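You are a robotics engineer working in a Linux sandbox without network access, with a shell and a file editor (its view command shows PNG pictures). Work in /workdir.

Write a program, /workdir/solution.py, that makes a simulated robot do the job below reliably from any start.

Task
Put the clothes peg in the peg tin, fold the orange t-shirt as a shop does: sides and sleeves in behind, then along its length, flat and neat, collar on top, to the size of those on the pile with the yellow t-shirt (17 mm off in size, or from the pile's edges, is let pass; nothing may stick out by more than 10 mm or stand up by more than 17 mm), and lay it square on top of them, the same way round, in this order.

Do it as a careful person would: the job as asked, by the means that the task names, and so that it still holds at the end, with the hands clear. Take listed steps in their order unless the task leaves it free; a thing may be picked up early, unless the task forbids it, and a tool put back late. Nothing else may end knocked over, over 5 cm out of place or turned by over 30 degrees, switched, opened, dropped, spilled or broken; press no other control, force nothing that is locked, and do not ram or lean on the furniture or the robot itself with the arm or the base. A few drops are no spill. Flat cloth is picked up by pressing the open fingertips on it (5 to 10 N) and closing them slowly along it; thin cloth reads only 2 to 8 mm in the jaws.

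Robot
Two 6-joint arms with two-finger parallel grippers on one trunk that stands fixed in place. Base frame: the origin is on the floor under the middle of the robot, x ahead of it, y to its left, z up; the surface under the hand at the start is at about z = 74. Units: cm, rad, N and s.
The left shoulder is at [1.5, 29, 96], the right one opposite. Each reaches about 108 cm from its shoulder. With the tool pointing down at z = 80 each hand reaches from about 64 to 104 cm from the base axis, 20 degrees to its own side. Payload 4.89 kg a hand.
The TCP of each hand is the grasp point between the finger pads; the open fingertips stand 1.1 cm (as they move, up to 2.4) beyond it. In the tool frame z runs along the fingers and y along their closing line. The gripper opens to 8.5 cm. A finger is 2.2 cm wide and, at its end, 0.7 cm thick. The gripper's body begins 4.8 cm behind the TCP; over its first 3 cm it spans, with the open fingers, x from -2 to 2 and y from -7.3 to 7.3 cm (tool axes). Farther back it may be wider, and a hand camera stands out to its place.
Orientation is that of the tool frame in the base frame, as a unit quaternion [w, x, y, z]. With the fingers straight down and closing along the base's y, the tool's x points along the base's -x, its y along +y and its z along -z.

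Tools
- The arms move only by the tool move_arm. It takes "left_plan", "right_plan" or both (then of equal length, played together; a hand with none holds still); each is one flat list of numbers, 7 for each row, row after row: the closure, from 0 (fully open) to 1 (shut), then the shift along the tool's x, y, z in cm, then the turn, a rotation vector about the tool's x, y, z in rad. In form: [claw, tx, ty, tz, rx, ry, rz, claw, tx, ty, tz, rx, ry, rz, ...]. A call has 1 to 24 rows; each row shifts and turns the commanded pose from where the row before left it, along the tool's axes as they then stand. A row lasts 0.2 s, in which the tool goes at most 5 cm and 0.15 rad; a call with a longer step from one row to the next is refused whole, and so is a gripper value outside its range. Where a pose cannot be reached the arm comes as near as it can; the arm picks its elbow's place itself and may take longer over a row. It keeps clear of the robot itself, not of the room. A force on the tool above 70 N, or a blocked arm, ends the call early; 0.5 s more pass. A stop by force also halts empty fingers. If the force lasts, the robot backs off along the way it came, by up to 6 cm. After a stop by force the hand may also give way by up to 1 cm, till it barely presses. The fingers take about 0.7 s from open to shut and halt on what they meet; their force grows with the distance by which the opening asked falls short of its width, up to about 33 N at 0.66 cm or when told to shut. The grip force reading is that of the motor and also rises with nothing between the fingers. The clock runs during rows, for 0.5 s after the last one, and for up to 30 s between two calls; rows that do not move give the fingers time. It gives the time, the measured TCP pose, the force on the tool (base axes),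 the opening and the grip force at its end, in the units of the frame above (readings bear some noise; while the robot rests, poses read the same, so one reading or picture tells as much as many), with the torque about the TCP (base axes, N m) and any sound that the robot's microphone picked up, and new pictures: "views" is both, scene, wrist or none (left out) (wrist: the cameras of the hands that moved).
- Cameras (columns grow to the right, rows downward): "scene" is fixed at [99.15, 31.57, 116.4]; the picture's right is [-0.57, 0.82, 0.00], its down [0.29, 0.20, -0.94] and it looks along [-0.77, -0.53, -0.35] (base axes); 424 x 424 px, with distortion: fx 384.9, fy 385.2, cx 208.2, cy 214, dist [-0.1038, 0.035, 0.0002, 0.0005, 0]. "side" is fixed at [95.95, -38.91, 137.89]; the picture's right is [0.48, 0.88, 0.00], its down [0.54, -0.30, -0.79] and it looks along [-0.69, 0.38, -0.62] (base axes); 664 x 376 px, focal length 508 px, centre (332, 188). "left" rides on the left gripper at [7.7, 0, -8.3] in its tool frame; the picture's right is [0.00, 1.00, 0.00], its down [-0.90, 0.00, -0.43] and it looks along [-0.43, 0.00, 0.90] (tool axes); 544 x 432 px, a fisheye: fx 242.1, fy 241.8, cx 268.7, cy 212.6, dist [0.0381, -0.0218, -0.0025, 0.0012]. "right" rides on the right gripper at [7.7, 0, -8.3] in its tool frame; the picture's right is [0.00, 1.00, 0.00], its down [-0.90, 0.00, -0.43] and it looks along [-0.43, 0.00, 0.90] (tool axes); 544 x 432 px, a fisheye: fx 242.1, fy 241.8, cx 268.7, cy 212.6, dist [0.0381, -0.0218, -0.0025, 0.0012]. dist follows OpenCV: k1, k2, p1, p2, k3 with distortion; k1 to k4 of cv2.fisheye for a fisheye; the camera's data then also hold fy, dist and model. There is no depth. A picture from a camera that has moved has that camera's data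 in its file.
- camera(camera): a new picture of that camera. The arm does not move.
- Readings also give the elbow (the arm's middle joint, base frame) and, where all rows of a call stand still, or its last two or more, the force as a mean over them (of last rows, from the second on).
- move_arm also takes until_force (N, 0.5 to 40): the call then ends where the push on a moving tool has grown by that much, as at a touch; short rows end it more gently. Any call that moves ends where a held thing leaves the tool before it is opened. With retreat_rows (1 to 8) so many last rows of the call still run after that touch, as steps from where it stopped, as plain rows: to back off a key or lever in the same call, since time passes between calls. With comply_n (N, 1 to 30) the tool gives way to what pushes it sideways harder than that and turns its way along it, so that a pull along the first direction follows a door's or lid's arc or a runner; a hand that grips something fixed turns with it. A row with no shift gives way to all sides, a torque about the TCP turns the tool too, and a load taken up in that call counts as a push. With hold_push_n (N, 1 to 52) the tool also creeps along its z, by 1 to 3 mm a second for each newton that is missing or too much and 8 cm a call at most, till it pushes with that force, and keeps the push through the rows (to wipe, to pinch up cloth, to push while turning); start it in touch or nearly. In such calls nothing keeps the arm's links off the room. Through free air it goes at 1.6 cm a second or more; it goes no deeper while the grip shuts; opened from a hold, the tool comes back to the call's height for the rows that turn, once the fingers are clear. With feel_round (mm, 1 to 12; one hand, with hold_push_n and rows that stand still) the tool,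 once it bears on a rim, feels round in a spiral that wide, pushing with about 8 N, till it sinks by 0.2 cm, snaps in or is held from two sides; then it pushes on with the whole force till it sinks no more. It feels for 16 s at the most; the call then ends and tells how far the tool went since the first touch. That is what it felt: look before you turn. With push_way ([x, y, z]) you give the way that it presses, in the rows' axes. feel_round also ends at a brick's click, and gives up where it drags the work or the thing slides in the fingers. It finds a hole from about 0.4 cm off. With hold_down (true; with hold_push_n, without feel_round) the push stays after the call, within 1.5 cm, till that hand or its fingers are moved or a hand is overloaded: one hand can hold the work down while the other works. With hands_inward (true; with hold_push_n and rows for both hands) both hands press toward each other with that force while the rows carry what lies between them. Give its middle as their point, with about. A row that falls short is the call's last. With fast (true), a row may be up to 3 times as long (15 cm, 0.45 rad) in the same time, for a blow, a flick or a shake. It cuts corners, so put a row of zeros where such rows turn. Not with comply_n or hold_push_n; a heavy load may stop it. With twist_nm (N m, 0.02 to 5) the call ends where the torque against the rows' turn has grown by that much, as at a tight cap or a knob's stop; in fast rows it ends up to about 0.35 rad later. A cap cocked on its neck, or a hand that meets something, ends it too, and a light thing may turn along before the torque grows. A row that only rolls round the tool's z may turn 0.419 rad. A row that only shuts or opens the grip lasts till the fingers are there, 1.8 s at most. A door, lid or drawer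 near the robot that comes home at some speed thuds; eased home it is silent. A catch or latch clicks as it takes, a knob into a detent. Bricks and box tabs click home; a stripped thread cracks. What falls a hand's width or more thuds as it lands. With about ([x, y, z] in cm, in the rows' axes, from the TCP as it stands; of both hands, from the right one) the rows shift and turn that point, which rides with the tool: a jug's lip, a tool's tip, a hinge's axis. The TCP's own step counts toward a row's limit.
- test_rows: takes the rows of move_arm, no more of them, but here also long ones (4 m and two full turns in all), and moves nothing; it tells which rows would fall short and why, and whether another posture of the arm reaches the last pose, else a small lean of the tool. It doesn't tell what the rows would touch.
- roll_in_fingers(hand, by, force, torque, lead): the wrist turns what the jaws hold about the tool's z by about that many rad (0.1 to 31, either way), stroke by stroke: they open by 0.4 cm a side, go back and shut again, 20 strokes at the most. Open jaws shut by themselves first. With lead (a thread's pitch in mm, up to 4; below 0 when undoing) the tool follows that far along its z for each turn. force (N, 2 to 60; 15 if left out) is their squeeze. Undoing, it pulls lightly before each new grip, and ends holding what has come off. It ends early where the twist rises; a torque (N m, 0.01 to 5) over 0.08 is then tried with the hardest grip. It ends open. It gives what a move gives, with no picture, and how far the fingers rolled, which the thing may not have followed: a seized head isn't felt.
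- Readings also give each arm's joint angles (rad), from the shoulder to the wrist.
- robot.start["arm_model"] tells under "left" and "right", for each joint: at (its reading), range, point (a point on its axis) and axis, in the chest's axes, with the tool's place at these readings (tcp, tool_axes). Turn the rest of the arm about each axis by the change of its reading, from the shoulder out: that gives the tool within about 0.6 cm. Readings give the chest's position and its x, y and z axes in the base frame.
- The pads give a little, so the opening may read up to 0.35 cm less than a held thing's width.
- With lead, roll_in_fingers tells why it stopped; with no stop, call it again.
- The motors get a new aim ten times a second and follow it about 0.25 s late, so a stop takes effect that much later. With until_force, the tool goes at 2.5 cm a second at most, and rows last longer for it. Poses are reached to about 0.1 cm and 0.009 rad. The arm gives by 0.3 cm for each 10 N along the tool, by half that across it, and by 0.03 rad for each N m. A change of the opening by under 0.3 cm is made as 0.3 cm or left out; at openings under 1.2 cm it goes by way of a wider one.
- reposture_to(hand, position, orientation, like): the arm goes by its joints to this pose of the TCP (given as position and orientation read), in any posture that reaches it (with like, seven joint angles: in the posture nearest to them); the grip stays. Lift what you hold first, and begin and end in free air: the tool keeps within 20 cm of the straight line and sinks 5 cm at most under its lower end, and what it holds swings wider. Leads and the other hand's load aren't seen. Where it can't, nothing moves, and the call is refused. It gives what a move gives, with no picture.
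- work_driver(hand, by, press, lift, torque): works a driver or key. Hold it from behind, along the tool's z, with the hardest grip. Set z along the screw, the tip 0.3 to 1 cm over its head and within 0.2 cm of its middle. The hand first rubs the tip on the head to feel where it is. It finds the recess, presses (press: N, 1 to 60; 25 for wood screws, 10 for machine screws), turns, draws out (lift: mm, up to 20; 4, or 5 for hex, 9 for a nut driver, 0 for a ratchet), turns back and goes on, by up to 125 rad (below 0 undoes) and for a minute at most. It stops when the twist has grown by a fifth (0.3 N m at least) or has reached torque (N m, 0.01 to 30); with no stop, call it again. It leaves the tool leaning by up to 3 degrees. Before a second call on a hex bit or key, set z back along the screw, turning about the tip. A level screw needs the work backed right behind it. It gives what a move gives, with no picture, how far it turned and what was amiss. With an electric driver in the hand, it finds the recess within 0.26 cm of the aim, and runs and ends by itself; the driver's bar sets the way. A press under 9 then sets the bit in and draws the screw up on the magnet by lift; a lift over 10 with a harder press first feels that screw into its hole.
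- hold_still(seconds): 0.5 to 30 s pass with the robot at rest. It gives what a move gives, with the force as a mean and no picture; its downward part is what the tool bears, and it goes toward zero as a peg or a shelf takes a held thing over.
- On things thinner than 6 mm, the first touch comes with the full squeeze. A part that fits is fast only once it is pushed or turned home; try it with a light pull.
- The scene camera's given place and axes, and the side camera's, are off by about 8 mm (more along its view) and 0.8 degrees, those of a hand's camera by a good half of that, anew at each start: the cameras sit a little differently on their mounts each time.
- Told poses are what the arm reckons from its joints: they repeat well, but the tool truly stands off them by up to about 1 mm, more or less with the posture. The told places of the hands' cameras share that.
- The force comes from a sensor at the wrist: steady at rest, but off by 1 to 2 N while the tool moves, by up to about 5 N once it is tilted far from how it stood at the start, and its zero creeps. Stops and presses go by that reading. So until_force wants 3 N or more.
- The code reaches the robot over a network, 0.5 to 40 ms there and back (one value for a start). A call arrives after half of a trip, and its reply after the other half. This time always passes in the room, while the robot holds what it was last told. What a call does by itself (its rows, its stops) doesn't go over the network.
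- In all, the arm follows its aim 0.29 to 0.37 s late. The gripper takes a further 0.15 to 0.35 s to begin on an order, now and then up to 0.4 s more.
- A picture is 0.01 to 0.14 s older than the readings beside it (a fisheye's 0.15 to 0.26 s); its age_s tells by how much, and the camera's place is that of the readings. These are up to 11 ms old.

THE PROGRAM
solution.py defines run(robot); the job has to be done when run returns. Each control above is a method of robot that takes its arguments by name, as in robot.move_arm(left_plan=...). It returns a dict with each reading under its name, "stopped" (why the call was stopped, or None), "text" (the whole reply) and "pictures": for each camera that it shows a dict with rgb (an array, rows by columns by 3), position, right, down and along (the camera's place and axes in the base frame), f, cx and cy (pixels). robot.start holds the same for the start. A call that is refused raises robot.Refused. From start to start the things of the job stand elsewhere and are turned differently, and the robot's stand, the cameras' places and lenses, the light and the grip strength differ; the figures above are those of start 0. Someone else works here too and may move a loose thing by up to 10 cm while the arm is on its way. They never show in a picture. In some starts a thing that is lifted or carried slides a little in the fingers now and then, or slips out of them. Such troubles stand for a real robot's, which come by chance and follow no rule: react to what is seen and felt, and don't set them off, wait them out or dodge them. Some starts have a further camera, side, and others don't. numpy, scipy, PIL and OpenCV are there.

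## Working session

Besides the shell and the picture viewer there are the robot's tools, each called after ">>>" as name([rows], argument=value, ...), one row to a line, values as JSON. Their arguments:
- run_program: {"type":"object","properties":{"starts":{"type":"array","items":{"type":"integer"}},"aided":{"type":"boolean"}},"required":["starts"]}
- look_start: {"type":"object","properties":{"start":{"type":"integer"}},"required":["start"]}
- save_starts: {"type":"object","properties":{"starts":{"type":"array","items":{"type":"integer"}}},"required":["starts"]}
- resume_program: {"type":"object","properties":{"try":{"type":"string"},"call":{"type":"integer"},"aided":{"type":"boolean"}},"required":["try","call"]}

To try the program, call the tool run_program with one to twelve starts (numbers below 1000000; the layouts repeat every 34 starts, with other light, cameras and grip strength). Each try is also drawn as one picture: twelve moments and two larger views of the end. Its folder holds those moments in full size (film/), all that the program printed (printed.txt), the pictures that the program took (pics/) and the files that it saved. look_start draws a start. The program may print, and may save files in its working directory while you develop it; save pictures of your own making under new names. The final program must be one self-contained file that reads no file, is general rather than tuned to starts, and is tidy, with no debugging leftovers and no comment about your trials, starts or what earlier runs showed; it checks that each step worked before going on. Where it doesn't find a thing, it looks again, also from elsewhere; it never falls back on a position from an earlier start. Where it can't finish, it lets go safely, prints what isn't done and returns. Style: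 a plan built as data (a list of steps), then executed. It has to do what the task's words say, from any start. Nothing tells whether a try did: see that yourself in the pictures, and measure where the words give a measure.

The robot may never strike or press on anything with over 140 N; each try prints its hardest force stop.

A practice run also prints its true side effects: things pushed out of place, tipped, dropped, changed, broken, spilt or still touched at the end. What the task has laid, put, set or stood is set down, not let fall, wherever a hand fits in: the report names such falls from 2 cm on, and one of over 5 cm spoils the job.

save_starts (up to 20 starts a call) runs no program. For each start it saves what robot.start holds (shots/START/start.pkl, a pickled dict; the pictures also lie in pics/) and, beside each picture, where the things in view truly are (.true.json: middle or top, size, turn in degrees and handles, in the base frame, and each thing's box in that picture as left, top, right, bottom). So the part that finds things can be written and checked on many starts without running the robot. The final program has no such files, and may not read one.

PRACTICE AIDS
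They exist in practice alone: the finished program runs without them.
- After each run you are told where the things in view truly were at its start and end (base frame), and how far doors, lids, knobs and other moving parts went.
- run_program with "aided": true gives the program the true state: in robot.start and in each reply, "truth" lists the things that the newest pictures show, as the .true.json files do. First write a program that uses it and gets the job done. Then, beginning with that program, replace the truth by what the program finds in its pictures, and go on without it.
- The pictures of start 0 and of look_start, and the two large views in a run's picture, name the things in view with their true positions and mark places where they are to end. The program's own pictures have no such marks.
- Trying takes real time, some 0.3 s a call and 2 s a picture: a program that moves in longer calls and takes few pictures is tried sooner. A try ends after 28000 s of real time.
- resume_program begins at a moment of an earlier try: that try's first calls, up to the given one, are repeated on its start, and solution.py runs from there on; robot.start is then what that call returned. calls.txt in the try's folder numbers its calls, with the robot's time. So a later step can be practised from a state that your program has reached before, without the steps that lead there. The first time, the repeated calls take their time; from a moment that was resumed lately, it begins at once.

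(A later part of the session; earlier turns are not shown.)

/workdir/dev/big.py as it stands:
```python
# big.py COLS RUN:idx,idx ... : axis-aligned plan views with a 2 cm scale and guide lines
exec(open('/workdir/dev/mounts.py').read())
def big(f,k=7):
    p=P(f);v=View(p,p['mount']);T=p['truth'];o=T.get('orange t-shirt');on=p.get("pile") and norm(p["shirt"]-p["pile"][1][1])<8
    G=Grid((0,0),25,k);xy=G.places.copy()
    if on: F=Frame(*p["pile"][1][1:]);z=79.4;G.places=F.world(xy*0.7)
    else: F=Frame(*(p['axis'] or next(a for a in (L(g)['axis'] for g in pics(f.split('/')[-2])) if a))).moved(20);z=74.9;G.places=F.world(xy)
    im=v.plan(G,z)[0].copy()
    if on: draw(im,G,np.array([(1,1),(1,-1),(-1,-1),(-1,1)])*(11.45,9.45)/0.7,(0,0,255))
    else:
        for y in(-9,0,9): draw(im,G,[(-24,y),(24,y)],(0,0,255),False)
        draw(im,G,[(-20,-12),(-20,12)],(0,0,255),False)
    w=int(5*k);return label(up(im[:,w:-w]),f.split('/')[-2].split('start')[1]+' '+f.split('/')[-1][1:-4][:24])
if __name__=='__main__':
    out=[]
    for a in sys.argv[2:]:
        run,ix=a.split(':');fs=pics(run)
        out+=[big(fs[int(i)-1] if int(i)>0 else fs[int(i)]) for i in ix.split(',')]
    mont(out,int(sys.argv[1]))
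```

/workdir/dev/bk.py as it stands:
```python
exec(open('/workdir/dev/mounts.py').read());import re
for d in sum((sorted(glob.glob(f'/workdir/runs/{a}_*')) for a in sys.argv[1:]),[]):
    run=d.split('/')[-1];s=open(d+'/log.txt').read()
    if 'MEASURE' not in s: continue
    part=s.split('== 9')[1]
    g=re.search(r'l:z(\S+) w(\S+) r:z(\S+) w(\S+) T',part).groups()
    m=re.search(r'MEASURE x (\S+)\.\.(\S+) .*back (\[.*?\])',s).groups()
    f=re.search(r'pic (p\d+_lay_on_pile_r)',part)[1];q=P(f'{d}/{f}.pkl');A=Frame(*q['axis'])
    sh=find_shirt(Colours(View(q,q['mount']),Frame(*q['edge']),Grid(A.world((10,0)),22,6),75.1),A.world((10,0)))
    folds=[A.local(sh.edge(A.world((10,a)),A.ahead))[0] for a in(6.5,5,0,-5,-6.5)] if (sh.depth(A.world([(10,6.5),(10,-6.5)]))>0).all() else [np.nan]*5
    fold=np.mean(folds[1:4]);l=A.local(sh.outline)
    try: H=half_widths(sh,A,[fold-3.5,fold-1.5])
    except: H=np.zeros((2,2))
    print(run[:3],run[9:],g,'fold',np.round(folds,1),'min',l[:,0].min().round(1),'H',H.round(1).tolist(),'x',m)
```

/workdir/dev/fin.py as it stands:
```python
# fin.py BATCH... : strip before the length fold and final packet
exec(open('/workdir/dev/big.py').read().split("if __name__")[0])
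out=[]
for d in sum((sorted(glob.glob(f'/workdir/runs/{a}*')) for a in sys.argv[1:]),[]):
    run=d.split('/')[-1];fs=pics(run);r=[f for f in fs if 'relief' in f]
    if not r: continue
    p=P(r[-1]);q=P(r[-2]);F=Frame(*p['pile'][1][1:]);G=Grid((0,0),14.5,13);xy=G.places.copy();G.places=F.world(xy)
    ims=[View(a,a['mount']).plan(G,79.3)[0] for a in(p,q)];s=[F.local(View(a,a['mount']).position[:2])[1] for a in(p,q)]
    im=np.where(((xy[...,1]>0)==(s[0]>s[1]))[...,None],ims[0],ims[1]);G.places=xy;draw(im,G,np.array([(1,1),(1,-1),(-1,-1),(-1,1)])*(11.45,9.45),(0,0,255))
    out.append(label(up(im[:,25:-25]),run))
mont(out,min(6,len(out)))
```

>>> run_program(starts=[612,615,617,619,624,632,634,638,641,642,643,645], aided=true)

```text
start 612: the program ran to its end; ended at 338 s after 192 calls; force stops 0; side effects: none; picture: runs/055_start612/film.png
truly, at the start (base frame, cm): clothes peg middle [47.6, -8.5, 74.8], turned 168.0 degrees; peg tin top [45.9, 9.2, 74.4], turned -91.0 degrees; orange t-shirt middle [53.7, -20.2, 77.2], its own corners (two of the hem, then the upper outer ends) [[46.0, -22.1, 74.1], [53.0, -20.0, 74.1], [60.3, -29.1, 74.1], [47.0, -13.6, 74.1]], the middle of its top edge [62.4, -21.0, 74.5], 20% lying open; peg tin middle [45.9, 9.2, 76.0], turned -91.0 degrees; miniature television middle [73.5, -61.0, 76.7], turned -86.0 degrees; folded yellow t-shirt middle [76.4, 3.6, 77.1], turned -66.0 degrees; mug middle [70.0, 38.0, 80.7], turned -70.0 degrees; folded blue t-shirt middle [77.2, 4.3, 75.0], turned -69.0 degrees; miniature window shade middle [81.3, -59.0, 75.4], turned -88.0 degrees; miniature fireplace middle [89.2, -59.0, 81.5], turned -84.0 degrees; miniature canvas middle [73.5, -70.5, 75.3],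 turned -90.0 degrees
truly, at the end (base frame, cm): clothes peg middle [46.1, 9.0, 75.2], turned 135.0 degrees; peg tin top [45.9, 9.2, 74.4], turned -91.0 degrees; orange t-shirt middle [75.9, 3.5, 79.5], its own corners (two of the hem, then the upper outer ends) [[83.0, 7.4, 78.7], [84.5, 6.3, 78.8], [74.7, 7.5, 79.3], [81.3, 9.2, 80.6]], the middle of its top edge [87.8, 5.0, 78.3], 27% lying open; folded yellow t-shirt middle [76.4, 3.6, 77.1], turned -66.0 degrees; folded blue t-shirt middle [77.2, 4.3, 75.0], turned -69.0 degrees; kettle switch middle [84.3, 37.3, 79.8], turned to 0.0 degrees (shut 0.0, open 14.0); mug middle [70.0, 38.0, 80.7], turned -70.0 degrees; kettle lid middle [94.1, 42.5, 97.5], turned to -0.0 degrees (shut 0.0, open 82.0); kettle middle [94.0, 39.7, 87.4], turned -90.0 degrees; peg tin middle [45.9, 9.2, 76.0], turned -91.0 degrees; kettle base middle [94.0, 42.8, 77.1], turned -90.0 degrees; miniature television middle [73.5, -61.0, 76.7], turned -86.0 degrees; miniature window shade middle [81.3, -59.0, 75.4], turned -88.0 degrees
truly, parts that move: kettle switch turns from 0 (shut) to 14 (open) degrees: 0 at the start, 0 to 0 on the way, 0 at the end; kettle lid turns from 0 (shut) to 82 (open) degrees: -0 at the start, -0 to -0 on the way, -0 at the end
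landed [7.9, 9.2] [13.1, 11.7]
landed [8.6, 8.6] [12.8, 11.9]
rise 0.9
Done.
x -11.0..11.8 y -9.6..9.4 size 22.8x19.0
relief [80.3, 80.6, 80.6]

start 615: the program ran to its end; ended at 369 s after 223 calls; force stops 0; side effects: tee pile was pushed out of place; picture: runs/055_start615/film.png
truly, at the start (base frame, cm): clothes peg middle [37.1, -3.6, 74.8], turned -150.0 degrees; peg tin top [38.3, 18.6, 74.4], turned -89.0 degrees; orange t-shirt middle [53.2, -20.4, 77.2], its own corners (two of the hem, then the upper outer ends) [[45.7, -17.7, 74.1], [52.7, -19.8, 74.1], [54.0, -31.4, 74.1], [51.1, -11.1, 74.1]], the middle of its top edge [60.1, -25.6, 74.5], 20% lying open; kettle lid middle [84.1, 47.5, 97.5], turned to -0.0 degrees (shut 0.0, open 82.0); miniature fireplace middle [79.2, -54.0, 81.5], turned -84.0 degrees; kettle switch middle [74.3, 42.3, 79.8], turned to 0.0 degrees (shut 0.0, open 14.0); miniature television middle [63.5, -56.0, 76.7], turned -86.0 degrees; miniature window shade middle [71.3, -54.0, 75.4], turned -88.0 degrees; mug middle [60.0, 43.0, 80.7], turned -70.0 degrees; kettle middle [84.0, 44.7, 87.4], turned -90.0 degrees; folded yellow t-shirt middle [67.0, 0.2, 77.1], turned -76.0 degrees; folded blue t-shirt middle [68.0, 1.5, 75.0], turned -79.0 degrees; miniature canvas middle [63.5, -65.5, 75.3], turned -90.0 degrees; miniature window wall middle [87.4, -61.5, 82.1], turned -90.0 degrees; miniature cabinet middle [71.5, -68.0, 76.8], turned -86.0 degrees; kettle base middle [84.0, 47.8, 77.1], turned -90.0 degrees
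truly, at the end (base frame, cm): clothes peg middle [38.5, 18.5, 75.2], turned 135.0 degrees; peg tin top [38.3, 18.6, 74.4], turned -89.0 degrees; orange t-shirt middle [62.7, -31.9, 74.9], its own corners (two of the hem, then the upper outer ends) [[81.4, -25.5, 77.1], [82.8, -28.0, 75.1], [61.6, -51.0, 74.9], [48.6, -21.1, 75.8]], the middle of its top edge [43.3, -35.1, 74.5], 57% lying open; peg tin middle [38.3, 18.6, 76.0], turned -89.0 degrees; miniature canvas middle [63.5, -65.5, 75.3], turned -90.0 degrees; miniature television middle [63.5, -56.0, 76.7], turned -86.0 degrees; miniature cabinet middle [71.5, -68.0, 76.8], turned -86.0 degrees; mug middle [60.0, 43.0, 80.7], turned -70.0 degrees; miniature window shade middle [71.3, -54.0, 75.4], turned -88.0 degrees; miniature bookshelf middle [78.8, -69.0, 75.4], turned -90.0 degrees; miniature fireplace middle [79.2, -54.0, 81.5], turned -84.0 degrees; kettle switch middle [74.3, 42.3, 79.8], turned to 0.0 degrees (shut 0.0, open 14.0)
truly, parts that move: kettle lid turns from 0 (shut) to 82 (open) degrees: -0 at the start, -0 to -0 on the way, -0 at the end; kettle switch turns from 0 (shut) to 14 (open) degrees: 0 at the start, 0 to 0 on the way, 0 at the end
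Could not fold the left side in: the fingers did not get the cloth.
Could not fold the left side in: the fingers did not get the cloth.
Could not fold the left side in: the fingers did not get the cloth.
Could not fold the left side in: the fingers did not get the cloth.
Could not fold the left side in: the fingers did not get the cloth.
Could not fold the left side in: the fingers did not get the cloth.
Not done: fold the left side in; fold the left sleeve in; fold the right sleeve in; fold the shirt along its length; bring the pile within reach; lay the shirt on the pile; have the shirt lie flat and square.

start 617: the program ran to its end; ended at 338 s after 183 calls; force stops 0; side effects: model television tipped; model television was pushed out of place; picture: runs/055_start617/film.png
truly, at the start (base frame, cm): clothes peg middle [40.6, 0.7, 74.8], turned 12.0 degrees; peg tin top [43.0, 19.8, 74.4], turned -14.0 degrees; orange t-shirt middle [59.1, -20.9, 77.2], its own corners (two of the hem, then the upper outer ends) [[51.2, -21.2, 74.1], [58.4, -20.5, 74.1], [63.9, -30.8, 74.1], [53.8, -13.1, 74.1]], the middle of its top edge [67.5, -23.3, 74.5], 20% lying open; folded yellow t-shirt middle [66.1, 7.6, 77.1], turned -100.0 degrees; peg tin middle [43.0, 19.8, 76.0], turned -14.0 degrees; folded blue t-shirt middle [67.1, 7.3, 75.0], turned -102.0 degrees; mug middle [65.0, 43.0, 80.7], turned -70.0 degrees
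truly, at the end (base frame, cm): clothes peg middle [43.3, 19.5, 75.2], turned -59.0 degrees; peg tin top [43.0, 19.8, 74.4], turned -14.0 degrees; orange t-shirt middle [65.5, 7.4, 79.5], its own corners (two of the hem, then the upper outer ends) [[74.7, 8.6, 78.3], [72.5, 2.0, 79.1], [67.1, 7.2, 79.2], [70.2, 5.4, 79.5]], the middle of its top edge [77.2, 5.2, 78.3], 28% lying open; folded yellow t-shirt middle [66.1, 7.6, 77.1], turned -100.0 degrees; folded blue t-shirt middle [67.1, 7.3, 75.0], turned -102.0 degrees; kettle switch middle [79.3, 42.3, 79.8], turned to 0.0 degrees (shut 0.0, open 14.0); peg tin middle [43.0, 19.8, 76.0], turned -14.0 degrees; mug middle [65.0, 43.0, 80.7], turned -70.0 degrees; kettle lid middle [89.1, 47.5, 97.5], turned to -0.0 degrees (shut 0.0, open 82.0); kettle middle [89.0, 44.7, 87.4], turned -90.0 degrees; kettle base middle [89.0, 47.8, 77.1], turned -90.0 degrees; miniature television middle [66.4, -57.4, 74.6], turned -118.0 degrees; miniature window shade middle [76.3, -54.0, 75.4], turned -88.0 degrees
truly, parts that move: kettle switch turns from 0 (shut) to 14 (open) degrees: 0 at the start, 0 to 0 on the way, 0 at the end; kettle lid turns from 0 (shut) to 82 (open) degrees: -0 at the start, -0 to -0 on the way, -0 at the end
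landed [9.1, 6.7] [13.8, 14.1]
landed [8.5, 9.1] [13.1, 12.9]
rise 0.9
Done.
x -11.2..11.9 y -9.5..9.3 size 23.2x18.7
relief [80.9, 81.4, 81.4]

start 619: the program ran to its end; ended at 358 s after 202 calls; force stops 0; side effects: none; picture: runs/055_start619/film.png
truly, at the start (base frame, cm): clothes peg middle [47.0, -4.2, 74.8], turned 56.0 degrees; peg tin top [41.3, 8.9, 74.4], turned -73.0 degrees; orange t-shirt middle [50.5, -25.5, 77.2], its own corners (two of the hem, then the upper outer ends) [[42.7, -24.1, 74.1], [49.9, -25.0, 74.1], [53.0, -36.2, 74.1], [46.9, -16.7, 74.1]], the middle of its top edge [58.1, -29.6, 74.5], 20% lying open; folded yellow t-shirt middle [66.5, 0.8, 77.1], turned -94.0 degrees; folded blue t-shirt middle [67.5, 0.7, 75.0], turned -97.0 degrees; mug middle [65.0, 33.0, 80.7], turned -70.0 degrees; peg tin middle [41.3, 8.9, 76.0], turned -73.0 degrees; kettle switch middle [79.3, 32.3, 79.8], turned to 0.0 degrees (shut 0.0, open 14.0); miniature television middle [68.5, -66.0, 76.7], turned -86.0 degrees; kettle lid middle [89.1, 37.5, 97.5], turned to -0.0 degrees (shut 0.0, open 82.0); miniature window shade middle [76.3, -64.0, 75.4], turned -88.0 degrees; miniature fireplace middle [84.2, -64.0, 81.5], turned -84.0 degrees; kettle middle [89.0, 34.7, 87.4], turned -90.0 degrees; miniature canvas middle [68.5, -75.5, 75.3], turned -90.0 degrees
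truly, at the end (base frame, cm): clothes peg middle [41.7, 8.9, 75.2], turned -28.0 degrees; peg tin top [41.3, 8.9, 74.4], turned -73.0 degrees; orange t-shirt middle [66.4, 0.5, 79.0], its own corners (two of the hem, then the upper outer ends) [[74.1, 12.6, 75.7], [73.2, -9.6, 76.5], [73.7, -1.9, 78.4], [64.9, -2.4, 79.4]], the middle of its top edge [78.4, 4.3, 78.2], 35% lying open; folded yellow t-shirt middle [66.5, 0.8, 77.1], turned -94.0 degrees; folded blue t-shirt middle [67.5, 0.7, 75.0], turned -97.0 degrees; kettle switch middle [79.3, 32.3, 79.8], turned to 0.0 degrees (shut 0.0, open 14.0); mug middle [65.0, 33.0, 80.7], turned -70.0 degrees; peg tin middle [41.3, 8.9, 76.0], turned -73.0 degrees; kettle lid middle [89.1, 37.5, 97.5], turned to -0.0 degrees (shut 0.0, open 82.0); kettle middle [89.0, 34.7, 87.4], turned -90.0 degrees; kettle base middle [89.0, 37.8, 77.1], turned -90.0 degrees; miniature television middle [68.5, -66.0, 76.7], turned -86.0 degrees
truly, parts that move: kettle switch turns from 0 (shut) to 14 (open) degrees: 0 at the start, 0 to 0 on the way, 0 at the end; kettle lid turns from 0 (shut) to 82 (open) degrees: -0 at the start, -0 to -0 on the way, -0 at the end
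landed [11.1, 8.3] [11.8, 14.0]
landed [10.9, 12.1] [11.7, 12.8]
landed [12.1, 12.4] [12.2, 13.1]
rise 0.3
Could not have the shirt lie flat and square: the result is not as it should be.
Not done: have the shirt lie flat and square.
x -12.1..13.1 y -12.5..11.0 size 25.1x23.5
relief [79.9, 80.4, 80.5]

start 624: the program ran to its end; ended at 368 s after 207 calls; force stops 0; side effects: none; picture: runs/055_start624/film.png
truly, at the start (base frame, cm): clothes peg middle [45.0, 5.1, 74.8], turned -11.0 degrees; peg tin top [38.1, 21.9, 74.4], turned -80.0 degrees; orange t-shirt middle [50.7, -11.6, 77.2], its own corners (two of the hem, then the upper outer ends) [[42.8, -10.5, 74.1], [50.1, -11.1, 74.1], [53.6, -22.3, 74.1], [46.8, -3.0, 74.1]], the middle of its top edge [58.4, -15.5, 74.5], 21% lying open; folded yellow t-shirt middle [66.9, 11.3, 77.1], turned -65.0 degrees; mug middle [60.0, 48.0, 80.7], turned -70.0 degrees; kettle lid middle [84.0, 52.5, 97.5], turned to -0.0 degrees (shut 0.0, open 82.0); kettle switch middle [74.3, 47.3, 79.8], turned to 0.0 degrees (shut 0.0, open 14.0); miniature fireplace middle [79.2, -49.0, 81.5], turned -84.0 degrees; folded blue t-shirt middle [67.6, 11.9, 75.0], turned -67.0 degrees; miniature television middle [63.5, -51.0, 76.7], turned -86.0 degrees; miniature window shade middle [71.3, -49.0, 75.4], turned -88.0 degrees; kettle middle [84.0, 49.7, 87.4], turned -90.0 degrees; peg tin middle [38.1, 21.9, 76.0], turned -80.0 degrees; miniature window wall middle [87.4, -56.5, 82.1], turned -90.0 degrees; miniature canvas middle [63.5, -60.5, 75.3], turned -90.0 degrees; kettle base middle [84.0, 52.8, 77.1], turned -90.0 degrees
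truly, at the end (base frame, cm): clothes peg middle [38.3, 21.9, 75.2], turned -35.0 degrees; peg tin top [38.1, 21.9, 74.4], turned -80.0 degrees; orange t-shirt middle [65.3, 10.8, 79.4], its own corners (two of the hem, then the upper outer ends) [[72.8, 17.8, 79.1], [75.3, 13.6, 78.7], [64.5, 15.4, 79.8], [67.9, 4.8, 79.7]], the middle of its top edge [75.5, 16.5, 78.3], 26% lying open; folded yellow t-shirt middle [66.9, 11.3, 77.1], turned -65.0 degrees; folded blue t-shirt middle [67.6, 11.9, 75.0], turned -67.0 degrees; kettle switch middle [74.3, 47.3, 79.8], turned to 0.0 degrees (shut 0.0, open 14.0); mug middle [60.0, 48.0, 80.7], turned -70.0 degrees; kettle middle [84.0, 49.7, 87.4], turned -90.0 degrees; kettle lid middle [84.0, 52.5, 97.5], turned to -0.0 degrees (shut 0.0, open 82.0); peg tin middle [38.1, 21.9, 76.0], turned -80.0 degrees; miniature television middle [63.5, -51.0, 76.7], turned -86.0 degrees; miniature fireplace middle [79.2, -49.0, 81.5], turned -84.0 degrees; miniature window shade middle [71.3, -49.0, 75.4], turned -88.0 degrees; kettle base middle [84.0, 52.8, 77.1], turned -90.0 degrees
truly, parts that move: kettle lid turns from 0 (shut) to 82 (open) degrees: -0 at the start, -0 to -0 on the way, -0 at the end; kettle switch turns from 0 (shut) to 14 (open) degrees: 0 at the start, 0 to 0 on the way, 0 at the end
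landed [7.6, 7.8] [13.9, 14.2]
rise 0.9
Done.
x -11.6..10.7 y -8.7..9.3 size 22.3x17.9
relief [80.4, 80.8, 80.8]

start 632: the program ran to its end; ended at 383 s after 208 calls; force stops 0; side effects: none; picture: runs/055_start632/film.png
truly, at the start (base frame, cm): clothes peg middle [70.5, -10.3, 74.8], turned -18.0 degrees; peg tin top [73.5, 8.3, 74.4], turned -76.0 degrees; orange t-shirt middle [85.7, -29.7, 77.2], its own corners (two of the hem, then the upper outer ends) [[78.0, -31.6, 74.1], [85.0, -29.5, 74.1], [92.4, -38.5, 74.1], [78.9, -23.2, 74.1]], the middle of its top edge [94.4, -30.4, 74.5], 20% lying open; peg tin middle [73.5, 8.3, 76.0], turned -76.0 degrees
truly, at the end (base frame, cm): clothes peg middle [73.6, 8.2, 75.2], turned -30.0 degrees; peg tin top [73.5, 8.3, 74.4], turned -76.0 degrees; orange t-shirt middle [101.1, -7.0, 79.2], its own corners (two of the hem, then the upper outer ends) [[101.3, 4.9, 77.6], [111.7, -5.3, 78.9], [106.3, -4.3, 79.9], [105.3, -7.4, 79.9]], the middle of its top edge [110.5, -0.4, 78.3], 32% lying open; folded yellow t-shirt middle [101.2, -7.3, 77.1], turned -54.0 degrees; folded blue t-shirt middle [100.5, -7.3, 75.0], turned -57.0 degrees; peg tin middle [73.5, 8.3, 76.0], turned -76.0 degrees; mug middle [95.0, 33.0, 80.7], turned -70.0 degrees; mug middle [95.0, 49.0, 80.7], turned -120.0 degrees
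truly, parts that move: kettle switch turns from 0 (shut) to 14 (open) degrees: 0 at the start, 0 to 0 on the way, 0 at the end; kettle lid turns from 0 (shut) to 82 (open) degrees: -0 at the start, -0 to -0 on the way, -0 at the end
landed [10.9, 9.0] [13.0, 13.3]
landed [11.5, 10.1] [13.2, 13.1]
rise 0.3
Could not have the shirt lie flat and square: the result is not as it should be.
Not done: have the shirt lie flat and square.
x -11.9..11.7 y -10.7..12.7 size 23.6x23.4
relief [80.8, 81.4, 81.6]

start 634: the program ran to its end; ended at 388 s after 209 calls; force stops 0; side effects: none; picture: runs/055_start634/film.png
truly, at the start (base frame, cm): clothes peg middle [43.6, -3.8, 74.8], turned -66.0 degrees; peg tin top [39.0, 14.7, 74.4], turned -92.0 degrees; orange t-shirt middle [52.3, -23.2, 77.2], its own corners (two of the hem, then the upper outer ends) [[45.2, -26.6, 74.1], [51.6, -23.1, 74.1], [60.7, -30.4, 74.1], [44.3, -18.2, 74.1]], the middle of its top edge [60.9, -22.1, 74.5], 21% lying open; folded yellow t-shirt middle [65.2, 1.9, 77.1], turned -67.0 degrees; folded blue t-shirt middle [66.0, 2.7, 75.0], turned -70.0 degrees; peg tin middle [39.0, 14.7, 76.0], turned -92.0 degrees; mug middle [60.0, 38.0, 80.7], turned -70.0 degrees; kettle switch middle [74.3, 37.3, 79.8], turned to 0.0 degrees (shut 0.0, open 14.0); miniature television middle [63.5, -61.0, 76.7], turned -86.0 degrees; kettle lid middle [84.0, 42.5, 97.5], turned to -0.0 degrees (shut 0.0, open 82.0)
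truly, at the end (base frame, cm): clothes peg middle [39.0, 14.4, 75.2], turned -46.0 degrees; peg tin top [39.0, 14.7, 74.4], turned -92.0 degrees; orange t-shirt middle [65.0, 1.6, 79.6], its own corners (two of the hem, then the upper outer ends) [[71.1, 6.9, 78.6], [74.0, -3.1, 78.3], [67.3, 5.7, 80.3], [69.1, -0.4, 80.0]], the middle of its top edge [75.6, 6.8, 78.3], 28% lying open; folded yellow t-shirt middle [65.2, 1.9, 77.1], turned -67.0 degrees; folded blue t-shirt middle [66.0, 2.7, 75.0], turned -70.0 degrees; kettle switch middle [74.3, 37.3, 79.8], turned to 0.0 degrees (shut 0.0, open 14.0); mug middle [60.0, 38.0, 80.7], turned -70.0 degrees; peg tin middle [39.0, 14.7, 76.0], turned -92.0 degrees; kettle lid middle [84.0, 42.5, 97.5], turned to -0.0 degrees (shut 0.0, open 82.0); kettle middle [84.0, 39.7, 87.4], turned -90.0 degrees; miniature television middle [63.5, -61.0, 76.7], turned -86.0 degrees; miniature window shade middle [71.3, -59.0, 75.4], turned -88.0 degrees; miniature fireplace middle [79.2, -59.0, 81.5], turned -84.0 degrees; kettle base middle [84.0, 42.8, 77.1], turned -90.0 degrees
truly, parts that move: kettle switch turns from 0 (shut) to 14 (open) degrees: 0 at the start, 0 to 0 on the way, 0 at the end; kettle lid turns from 0 (shut) to 82 (open) degrees: -0 at the start, -0 to -0 on the way, -0 at the end
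landed [8.9, 9.2] [12.6, 13.9]
rise 0.3
Done.
x -10.6..11.9 y -10.0..9.7 size 22.5x19.8
relief [80.6, 81.2, 81.3]

start 638: the program ran to its end; ended at 332 s after 186 calls; force stops 0; side effects: none; picture: runs/055_start638/film.png
truly, at the start (base frame, cm): clothes peg middle [69.4, 25.1, 74.8], turned -34.0 degrees; peg tin top [56.5, 33.7, 74.4], turned -88.0 degrees; orange t-shirt middle [69.5, 0.5, 77.2], its own corners (two of the hem, then the upper outer ends) [[61.5, 0.7, 74.1], [68.8, 1.0, 74.1], [73.6, -9.7, 74.1], [64.6, 8.6, 74.1]], the middle of its top edge [77.6, -2.4, 74.5], 21% lying open; peg tin middle [56.5, 33.7, 76.0], turned -88.0 degrees
truly, at the end (base frame, cm): clothes peg middle [56.7, 33.6, 75.2], turned -44.0 degrees; peg tin top [56.5, 33.7, 74.4], turned -88.0 degrees; orange t-shirt middle [87.5, 16.6, 79.6], its own corners (two of the hem, then the upper outer ends) [[97.3, 20.5, 78.5], [95.2, 13.7, 79.2], [88.8, 20.2, 80.1], [93.4, 13.2, 80.4]], the middle of its top edge [99.3, 16.1, 78.3], 27% lying open; folded yellow t-shirt middle [88.3, 15.9, 77.1], turned -94.0 degrees; folded blue t-shirt middle [89.4, 15.8, 75.0], turned -97.0 degrees; kettle switch middle [94.3, 57.3, 79.8], turned to 0.0 degrees (shut 0.0, open 14.0); peg tin middle [56.5, 33.7, 76.0], turned -88.0 degrees; mug middle [80.0, 58.0, 80.7], turned -70.0 degrees; miniature television middle [83.5, -41.0, 76.7], turned -86.0 degrees; kettle middle [104.0, 59.7, 87.4], turned -90.0 degrees; kettle lid middle [104.0, 62.5, 97.5], turned to -0.0 degrees (shut 0.0, open 82.0)
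truly, parts that move: kettle switch turns from 0 (shut) to 14 (open) degrees: 0 at the start, 0 to 0 on the way, 0 at the end; kettle lid turns from 0 (shut) to 82 (open) degrees: -0 at the start, -0 to -0 on the way, -0 at the end
landed [9.3, 8.8] [12.0, 12.3]
rise 0.3
Done.
x -11.1..11.9 y -9.0..11.1 size 23.0x20.2
relief [81.1, 81.5, 81.5]

start 641: the program ran to its end; ended at 374 s after 203 calls; force stops 0; side effects: none; picture: runs/055_start641/film.png
truly, at the start (base frame, cm): clothes peg middle [52.2, -3.3, 74.8], turned 176.0 degrees; peg tin top [52.1, 8.4, 74.4], turned -115.0 degrees; orange t-shirt middle [61.7, -31.7, 77.2], its own corners (two of the hem, then the upper outer ends) [[53.8, -30.9, 74.1], [61.0, -31.2, 74.1], [65.0, -42.2, 74.1], [57.4, -23.3, 74.1]], the middle of its top edge [69.6, -35.2, 74.5], 21% lying open; peg tin middle [52.1, 8.4, 76.0], turned -115.0 degrees; folded yellow t-shirt middle [81.7, -2.1, 77.1], turned -61.0 degrees; miniature television middle [78.5, -66.0, 76.7], turned -86.0 degrees; folded blue t-shirt middle [82.3, -1.6, 75.0], turned -63.0 degrees; mug middle [75.0, 33.0, 80.7], turned -70.0 degrees; miniature window shade middle [86.3, -64.0, 75.4], turned -88.0 degrees
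truly, at the end (base frame, cm): clothes peg middle [52.3, 8.5, 75.2], turned -160.0 degrees; peg tin top [52.1, 8.4, 74.4], turned -115.0 degrees; orange t-shirt middle [80.6, -1.3, 79.4], its own corners (two of the hem, then the upper outer ends) [[84.8, 8.9, 78.7], [88.6, -0.4, 78.4], [86.8, 2.8, 78.3], [81.8, 1.8, 80.0]], the middle of its top edge [91.2, 4.6, 78.3], 30% lying open; folded yellow t-shirt middle [81.7, -2.1, 77.1], turned -61.0 degrees; folded blue t-shirt middle [82.3, -1.6, 75.0], turned -63.0 degrees; mug middle [75.0, 49.0, 80.7], turned -120.0 degrees; mug middle [75.0, 33.0, 80.7], turned -70.0 degrees; kettle switch middle [89.3, 32.3, 79.8], turned to 0.0 degrees (shut 0.0, open 14.0); peg tin middle [52.1, 8.4, 76.0], turned -115.0 degrees; kettle lid middle [99.0, 37.5, 97.5], turned to -0.0 degrees (shut 0.0, open 82.0); kettle middle [99.0, 34.7, 87.4], turned -90.0 degrees; kettle base middle [99.0, 37.8, 77.1], turned -90.0 degrees
truly, parts that move: kettle switch turns from 0 (shut) to 14 (open) degrees: 0 at the start, 0 to 0 on the way, 0 at the end; kettle lid turns from 0 (shut) to 82 (open) degrees: -0 at the start, -0 to -0 on the way, -0 at the end
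landed [10.5, 8.5] [12.8, 13.1]
landed [10.4, 9.8] [12.9, 12.9]
rise 0.9
Could not have the shirt lie flat and square: the result is not as it should be.
Not done: have the shirt lie flat and square.
x -11.3..12.0 y -10.1..11.5 size 23.4x21.6
relief [80.2, 80.5, 80.6]

start 642: the program ran to its end; ended at 359 s after 210 calls; force stops 0; side effects: model chimney was pushed out of place; picture: runs/055_start642/film.png
truly, at the start (base frame, cm): clothes peg middle [34.6, 19.0, 74.8], turned -33.0 degrees; peg tin top [37.8, 30.5, 74.4], turned -92.0 degrees; orange t-shirt middle [44.6, -3.8, 77.2], its own corners (two of the hem, then the upper outer ends) [[36.8, -5.0, 74.1], [43.9, -3.5, 74.1], [50.5, -13.2, 74.1], [38.4, 3.3, 74.1]], the middle of its top edge [53.2, -5.3, 74.5], 21% lying open; mug middle [60.0, 53.0, 80.7], turned -70.0 degrees; kettle switch middle [74.3, 52.3, 79.8], turned to 0.0 degrees (shut 0.0, open 14.0); kettle lid middle [84.1, 57.5, 97.5], turned to -0.0 degrees (shut 0.0, open 82.0); peg tin middle [37.8, 30.5, 76.0], turned -92.0 degrees; kettle middle [84.0, 54.7, 87.4], turned -90.0 degrees; folded yellow t-shirt middle [62.4, 12.7, 77.1], turned -94.0 degrees; mug middle [60.0, 69.0, 80.7], turned -120.0 degrees; folded blue t-shirt middle [63.4, 12.6, 75.0], turned -97.0 degrees; kettle base middle [84.0, 57.8, 77.1], turned -90.0 degrees
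truly, at the end (base frame, cm): clothes peg middle [37.7, 30.5, 75.2], turned -47.0 degrees; peg tin top [37.8, 30.5, 74.4], turned -92.0 degrees; orange t-shirt middle [60.3, 13.1, 79.5], its own corners (two of the hem, then the upper outer ends) [[70.4, 15.0, 78.5], [70.7, 10.2, 78.8], [59.1, 16.9, 79.0], [62.0, 11.0, 80.4]], the middle of its top edge [71.5, 12.5, 78.3], 25% lying open; folded yellow t-shirt middle [62.4, 12.7, 77.1], turned -94.0 degrees; folded blue t-shirt middle [63.4, 12.6, 75.0], turned -97.0 degrees; peg tin middle [37.8, 30.5, 76.0], turned -92.0 degrees; kettle switch middle [74.3, 52.3, 79.8], turned to 0.0 degrees (shut 0.0, open 14.0); miniature television middle [63.5, -46.0, 76.7], turned -86.0 degrees; mug middle [60.0, 53.0, 80.7], turned -70.0 degrees; miniature window shade middle [71.3, -44.0, 75.4], turned -88.0 degrees; kettle middle [84.0, 54.7, 87.4], turned -90.0 degrees; kettle lid middle [84.1, 57.5, 97.5], turned to -0.0 degrees (shut 0.0, open 82.0)
truly, parts that move: kettle switch turns from 0 (shut) to 14 (open) degrees: 0 at the start, 0 to 0 on the way, 0 at the end; kettle lid turns from 0 (shut) to 82 (open) degrees: -0 at the start, -0 to -0 on the way, -0 at the end
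Could not fold the right side in: the fingers did not get the cloth.
landed [8.6, 7.5] [13.0, 14.0]
rise 0.3
Done.
x -11.9..9.4 y -8.4..9.9 size 21.3x18.3
relief [80.3, 80.7, 80.8]

start 643: the program ran to its end; ended at 452 s after 247 calls; force stops 0; side effects: tee pile was pushed out of place; picture: runs/055_start643/film.png
truly, at the start (base frame, cm): clothes peg middle [86.5, 8.8, 74.8], turned 10.0 degrees; peg tin top [78.1, 25.4, 74.4], turned -90.0 degrees; orange t-shirt middle [86.9, -19.5, 77.2], its own corners (two of the hem, then the upper outer ends) [[79.0, -20.2, 74.1], [86.2, -19.1, 74.1], [92.1, -29.2, 74.1], [81.1, -11.9, 74.1]], the middle of its top edge [95.3, -21.5, 74.5], 21% lying open; peg tin middle [78.1, 25.4, 76.0], turned -90.0 degrees
truly, at the end (base frame, cm): clothes peg middle [78.1, 25.3, 75.2], turned -45.0 degrees; peg tin top [78.1, 25.4, 74.4], turned -90.0 degrees; orange t-shirt middle [102.4, 11.4, 79.5], its own corners (two of the hem, then the upper outer ends) [[107.4, 20.5, 78.7], [111.3, 13.6, 78.7], [104.9, 15.9, 78.7], [92.6, 12.3, 79.2]], the middle of its top edge [112.6, 17.1, 77.4], 27% lying open; folded yellow t-shirt middle [101.9, 11.1, 77.1], turned -59.0 degrees; folded blue t-shirt middle [100.2, 10.5, 75.0], turned -64.0 degrees; peg tin middle [78.1, 25.4, 76.0], turned -90.0 degrees; mug middle [100.0, 48.0, 80.7], turned -70.0 degrees; kettle switch middle [114.3, 47.3, 79.8], turned to 0.0 degrees (shut 0.0, open 14.0); kettle lid middle [124.1, 52.5, 97.5], turned to -0.0 degrees (shut 0.0, open 82.0); kettle middle [124.0, 49.7, 87.4], turned -90.0 degrees
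truly, parts that move: kettle switch turns from 0 (shut) to 14 (open) degrees: 0 at the start, 0 to 0 on the way, 0 at the end; kettle lid turns from 0 (shut) to 82 (open) degrees: -0 at the start, -0 to -0 on the way, -0 at the end
Could not fold the left sleeve in: the fingers did not get the cloth.
landed [9.3, 9.0] [13.7, 12.9]
rise 0.9
Could not leave the pile where it stood: the result is not as it should be.
Could not leave the pile where it stood: the result is not as it should be.
Could not leave the pile where it stood: the result is not as it should be.
Not done: leave the pile where it stood.
x -10.3..10.8 y -10.8..9.9 size 21.1x20.7
relief [80.5, 81.0, 81.1]

start 645: the program ran to its end; ended at 327 s after 183 calls; force stops 0; side effects: none; picture: runs/055_start645/film.png
truly, at the start (base frame, cm): clothes peg middle [36.3, 1.2, 74.8], turned -45.0 degrees; peg tin top [36.3, 20.7, 74.4], turned -96.0 degrees; orange t-shirt middle [44.0, -12.8, 77.2], its own corners (two of the hem, then the upper outer ends) [[36.9, -16.4, 74.1], [43.2, -12.8, 74.1], [52.4, -20.0, 74.1], [35.9, -7.9, 74.1]], the middle of its top edge [52.6, -11.6, 74.5], 20% lying open; kettle lid middle [84.1, 52.5, 97.5], turned to -0.0 degrees (shut 0.0, open 82.0); kettle switch middle [74.3, 47.3, 79.8], turned to 0.0 degrees (shut 0.0, open 14.0); mug middle [60.0, 48.0, 80.7], turned -70.0 degrees; kettle middle [84.0, 49.7, 87.4], turned -90.0 degrees; folded yellow t-shirt middle [57.9, 13.6, 77.1], turned -90.0 degrees; folded blue t-shirt middle [58.9, 13.9, 75.0], turned -92.0 degrees; kettle base middle [84.0, 52.8, 77.1], turned -90.0 degrees; mug middle [60.0, 64.0, 80.7], turned -120.0 degrees; miniature television middle [63.5, -51.0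, 76.7], turned -86.0 degrees; peg tin middle [36.3, 20.7, 76.0], turned -96.0 degrees; miniature window shade middle [71.3, -49.0, 75.4], turned -88.0 degrees
truly, at the end (base frame, cm): clothes peg middle [36.4, 20.6, 75.2], turned -50.0 degrees; peg tin top [36.3, 20.7, 74.4], turned -96.0 degrees; orange t-shirt middle [57.0, 13.7, 79.5], its own corners (two of the hem, then the upper outer ends) [[66.1, 16.4, 78.5], [65.5, 11.7, 79.0], [58.3, 17.8, 79.6], [60.8, 9.1, 80.7]], the middle of its top edge [69.5, 14.5, 78.4], 27% lying open; folded yellow t-shirt middle [57.9, 13.6, 77.1], turned -90.0 degrees; folded blue t-shirt middle [58.9, 13.9, 75.0], turned -92.0 degrees; peg tin middle [36.3, 20.7, 76.0], turned -96.0 degrees; mug middle [60.0, 48.0, 80.7], turned -70.0 degrees; kettle switch middle [74.3, 47.3, 79.8], turned to 0.0 degrees (shut 0.0, open 14.0); kettle lid middle [84.1, 52.5, 97.5], turned to -0.0 degrees (shut 0.0, open 82.0); kettle middle [84.0, 49.7, 87.4], turned -90.0 degrees; miniature television middle [63.5, -51.0, 76.7], turned -86.0 degrees; kettle base middle [84.0, 52.8, 77.1], turned -90.0 degrees
truly, parts that move: kettle lid turns from 0 (shut) to 82 (open) degrees: -0 at the start, -0 to -0 on the way, -0 at the end; kettle switch turns from 0 (shut) to 14 (open) degrees: 0 at the start, 0 to 0 on the way, 0 at the end
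landed [7.9, 8.1] [14.6, 13.5]
rise 0.3
Done.
x -11.1..11.9 y -8.8..9.7 size 23.0x18.5
relief [80.6, 80.9, 80.9]
```

```bash
cd /workdir; ls runs | tail -13 | tr '\n' ' '; grep -h RELEASE runs/055_*/log.txt | cut -c1-260; python3 dev/bk.py 055 | cut -c1-220; python3 dev/corr.py 055 2>&1 | cut -c1-200; python3 dev/fin.py 055
```

```text
054_start605 055_start612 055_start615 055_start617 055_start619 055_start624 055_start632 055_start634 055_start638 055_start641 055_start642 055_start643 055_start645 RELEASE 0.9 ('neck', [11.3, -3.0], 'hem', [6.9, 7.6], 82.4) ('neck', [11.3, -3.0], 'hem', [6.9, 7.7], 82.5) ('neck', [10.4, -3.4], 'hem', [6.7, 7.5], 82.4)
RELEASE 0.9 ('neck', [11.3, -0.7], 'hem', [8.1, 6.3], 82.3) ('neck', [11.4, -0.7], 'hem', [8.1, 6.7], 82.3) ('neck', [11.1, -0.7], 'hem', [8.1, 6.5], 82.2)
RELEASE 0.3 ('neck', [12.4, 3.3], 'hem', [7.5, 7.7], 81.6) ('neck', [12.3, 3.3], 'hem', [7.6, 7.8], 81.4) ('neck', [11.6, 4.1], 'hem', [6.9, 7.8], 81.3)
RELEASE 0.9 ('neck', [9.3, 0.4], 'hem', [7.9, 8.4], 81.8) ('neck', [9.4, 0.5], 'hem', [8.0, 8.5], 81.8) ('neck', [9.5, 1.0], 'hem', [7.9, 8.4], 81.7)
RELEASE 0.3 ('neck', [11.5, 0.9], 'hem', [6.8, 9.4], 82.1) ('neck', [11.5, 0.9], 'hem', [6.8, 9.4], 82.2) ('neck', [10.3, 0.4], 'hem', [6.7, 8.5], 81.8)
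RELEASE 0.3 ('neck', [11.7, 0.8], 'hem', [7.4, 6.2], 82.9) ('neck', [11.9, 0.9], 'hem', [7.5, 6.5], 83.0) ('neck', [11.0, 0.5], 'hem', [7.2, 5.8], 83.0)
RELEASE 0.3 ('neck', [11.3, 1.0], 'hem', [8.4, 7.0], 82.3) ('neck', [11.4, 1.0], 'hem', [8.5, 7.2], 82.4) ('neck', [10.7, 0.4], 'hem', [8.5, 6.9], 82.3)
RELEASE 0.9 ('neck', [11.7, 0.9], 'hem', [7.8, 6.6], 82.0) ('neck', [11.7, 0.7], 'hem', [7.9, 6.7], 82.4) ('neck', [11.4, 0.9], 'hem', [7.9, 6.7], 82.0)
RELEASE 0.3 ('neck', [10.1, 0.3], 'hem', [8.8, 8.8], 82.5) ('neck', [10.2, 0.4], 'hem', [8.9, 8.9], 82.5) ('neck', [9.0, 0.5], 'hem', [7.9, 8.2], 82.5)
RELEASE 0.9 ('neck', [11.0, -0.4], 'hem', [8.0, 7.6], 82.1) ('neck', [11.1, -0.4], 'hem', [8.1, 7.8], 82.1) ('neck', [10.8, -0.4], 'hem', [8.2, 7.7], 82.2)
RELEASE 0.3 ('neck', [12.0, 0.3], 'hem', [8.4, 7.7], 82.9) ('neck', [12.0, 0.3], 'hem', [8.5, 7.8], 83.0) ('neck', [11.5, 0.0], 'hem', [8.4, 7.7], 82.1)
055 612 ('75.1', '0.76', '74.9', '0.87') fold [18.5 18.4 18.8 19.3 19.4] min -2.1 H [[9.2, 8.2], [9.4, 8.3]] x ('-11.0', '11.8', '[-9.8, -10.5, -11.0]')
055 617 ('74.9', '0.85', '74.8', '0.75') fold [19.3 19.4 19.6 20.1 20. ] min -1.6 H [[9.2, 9.4], [9.2, 9.5]] x ('-11.2', '11.9', '[-9.9, -10.9, -10.9]')
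055 619 ('74.8', '0.68', '75.0', '0.4') fold [20.1 20.  19.6 18.7 18.4] min -2.4 H [[11.0, 10.1], [10.5, 9.7]] x ('-12.1', '13.1', '[-11.7, -10.5, -9.3]')
055 624 ('75.0', '0.8', '74.9', '0.68') fold [19.2 19.2 19.2 19.  19.1] min -2.3 H [[8.8, 9.1], [9.2, 9.1]] x ('-11.6', '10.7', '[-11.6, -11.5, -11.3]')
055 632 ('75.0', '0.67', '74.9', '0.7') fold [18.7 18.7 19.2 18.7 18.6] min -2.1 H [[10.9, 8.8], [10.4, 9.0]] x ('-11.9', '11.7', '[-11.5, -11.2, -10.3]')
055 634 ('75.2', '0.75', '75.4', '0.75') fold [19.1 19.1 19.1 19.1 18.9] min -2.1 H [[8.6, 9.0], [8.8, 9.2]] x ('-10.6', '11.9', '[-10.5, -10.3, -9.8]')
055 638 ('75.1', '0.77', '75.2', '0.72') fold [19.6 19.4 19.2 18.9 18.8] min -2.7 H [[8.7, 8.9], [8.5, 9.0]] x ('-11.1', '11.9', '[-11.0, -10.7, -10.2]')
055 641 ('74.9', '0.52', '74.9', '0.7') fold [17.4 17.6 18.3 19.5 19. ] min -3.8 H [[10.4, 7.1], [9.7, 6.9]] x ('-11.3', '12.0', '[-10.7, -11.3, -11.0]')
055 642 ('75.1', '0.74', '75.1', '0.82') fold [18.3 18.3 18.6 19.  19.1] min -2.8 H [[8.6, 8.5], [8.4, 8.4]] x ('-11.9', '9.4', '[-11.8, -11.8, -11.4]')
055 643 ('75.2', '0.83', '74.8', '0.8') fold [19.4 19.5 19.6 19.4 19.2] min -2.3 H [[8.3, 9.3], [8.1, 9.2]] x ('-10.3', '10.8', '[-9.7, -10.2, -10.1]')
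055 645 ('74.8', '0.68', '74.9', '0.76') fold [19.4 19.5 20.  20.  20.2] min -1.8 H [[8.6, 8.9], [8.3, 8.8]] x ('-11.1', '11.9', '[-11.0, -11.0, -11.1]')
055 612 reach [17.7 23.7] [17.5 21.1] strip [9.4 8.5] neck -1.0 -0.5 -3.4 final [9.2 9.6] w 18.8 (+0.9) W [17.4 17.9 17.8 18.6] mid [ 0.3  0.3 -0.  -0.3]
055 617 reach [21.6 23.9] [19.5 22.2] strip [9.3 9.1] neck -0.2 -0.6 -0.7 final [ 9.1 10.2] w 19.3 (+0.9) W [18.4 18.1 18.2 18.8] mid [-0.6 -0.8 -0.8 -0.6]
055 619 reach [23.9 23.4] [22.4 21.1] strip [8.8 9.1] neck -0.2 0.7 4.1 final [11.3 12.6] w 23.9 (+6.0) W [19.4 20.8 23.4 22.7] mid [ 0.3 -0.1 -0.5 -0.8]
055 624 reach [25.  22.5] [23.3 20.8] strip [8.4 8.5] neck -0.3 0.5 1.0 final [9.1 8.7] w 17.8 (+0.9) W [17.5 17.7 17.4 17.3] mid [0.3 0.2 0.2 0.1]
055 632 reach [21.  23.2] [21.6 21.1] strip [8.8 8.9] neck -0.3 0.9 0.4 final [12.4 11.2] w 23.6 (+5.9) W [20.8 21.7 22.8 22. ] mid [ 1.2  0.6  0.5 -0.1]
055 634 reach [24.5 23.4] [22.5 21.6] strip [8.9 8.2] neck -0.4 -0.4 0.5 final [9.9 9.9] w 19.8 (+2.8) W [17.5 18.7 19.5 18.9] mid [0.2 0.2 0.1 0.1]
055 638 reach [24.3 20.3] [22.2 19.9] strip [8.6 8.8] neck -0.5 -0.8 0.4 final [10.8  9.2] w 20.0 (+2.6) W [16.9 17.9 19.1 19.5] mid [-0.   0.1  0.7  0.8]
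055 641 reach [18.9 23.1] [18.7 20.9] strip [8.1 8.7] neck -0.5 0.1 0.9 final [11.4 10. ] w 21.4 (+4.6) W [16.8 18.9 20.3 21.3] mid [1.5 1.2 0.8 0.7]
055 642 reach [19.5 24.1] [18.  20.5] strip [9.9 8. ] neck -0.2 -0.1 0.5 final [10.   8.6] w 18.6 (+0.7) W [15.6 16.7 18.  17.7] mid [0.3 0.7 0.8 0.8]
055 643 reach [18.5 24.1] [19.  21.1] strip [10.1  8.6] neck -0.1 0.8 -0.4 final [10.3 10.2] w 20.5 (+1.8) W [17.6 18.9 19.9 20.3] mid [-0.2 -0.2  0.1  0.2]
055 645 reach [19.8 23.1] [18.9 20.5] strip [8.2 8.5] neck -0.4 0.0 0.0 final [9.3 8.9] w 18.2 (+1.5) W [16.5 17.3 17.7 17.6] mid [-0.5 -0.1  0.2  0.4]
```

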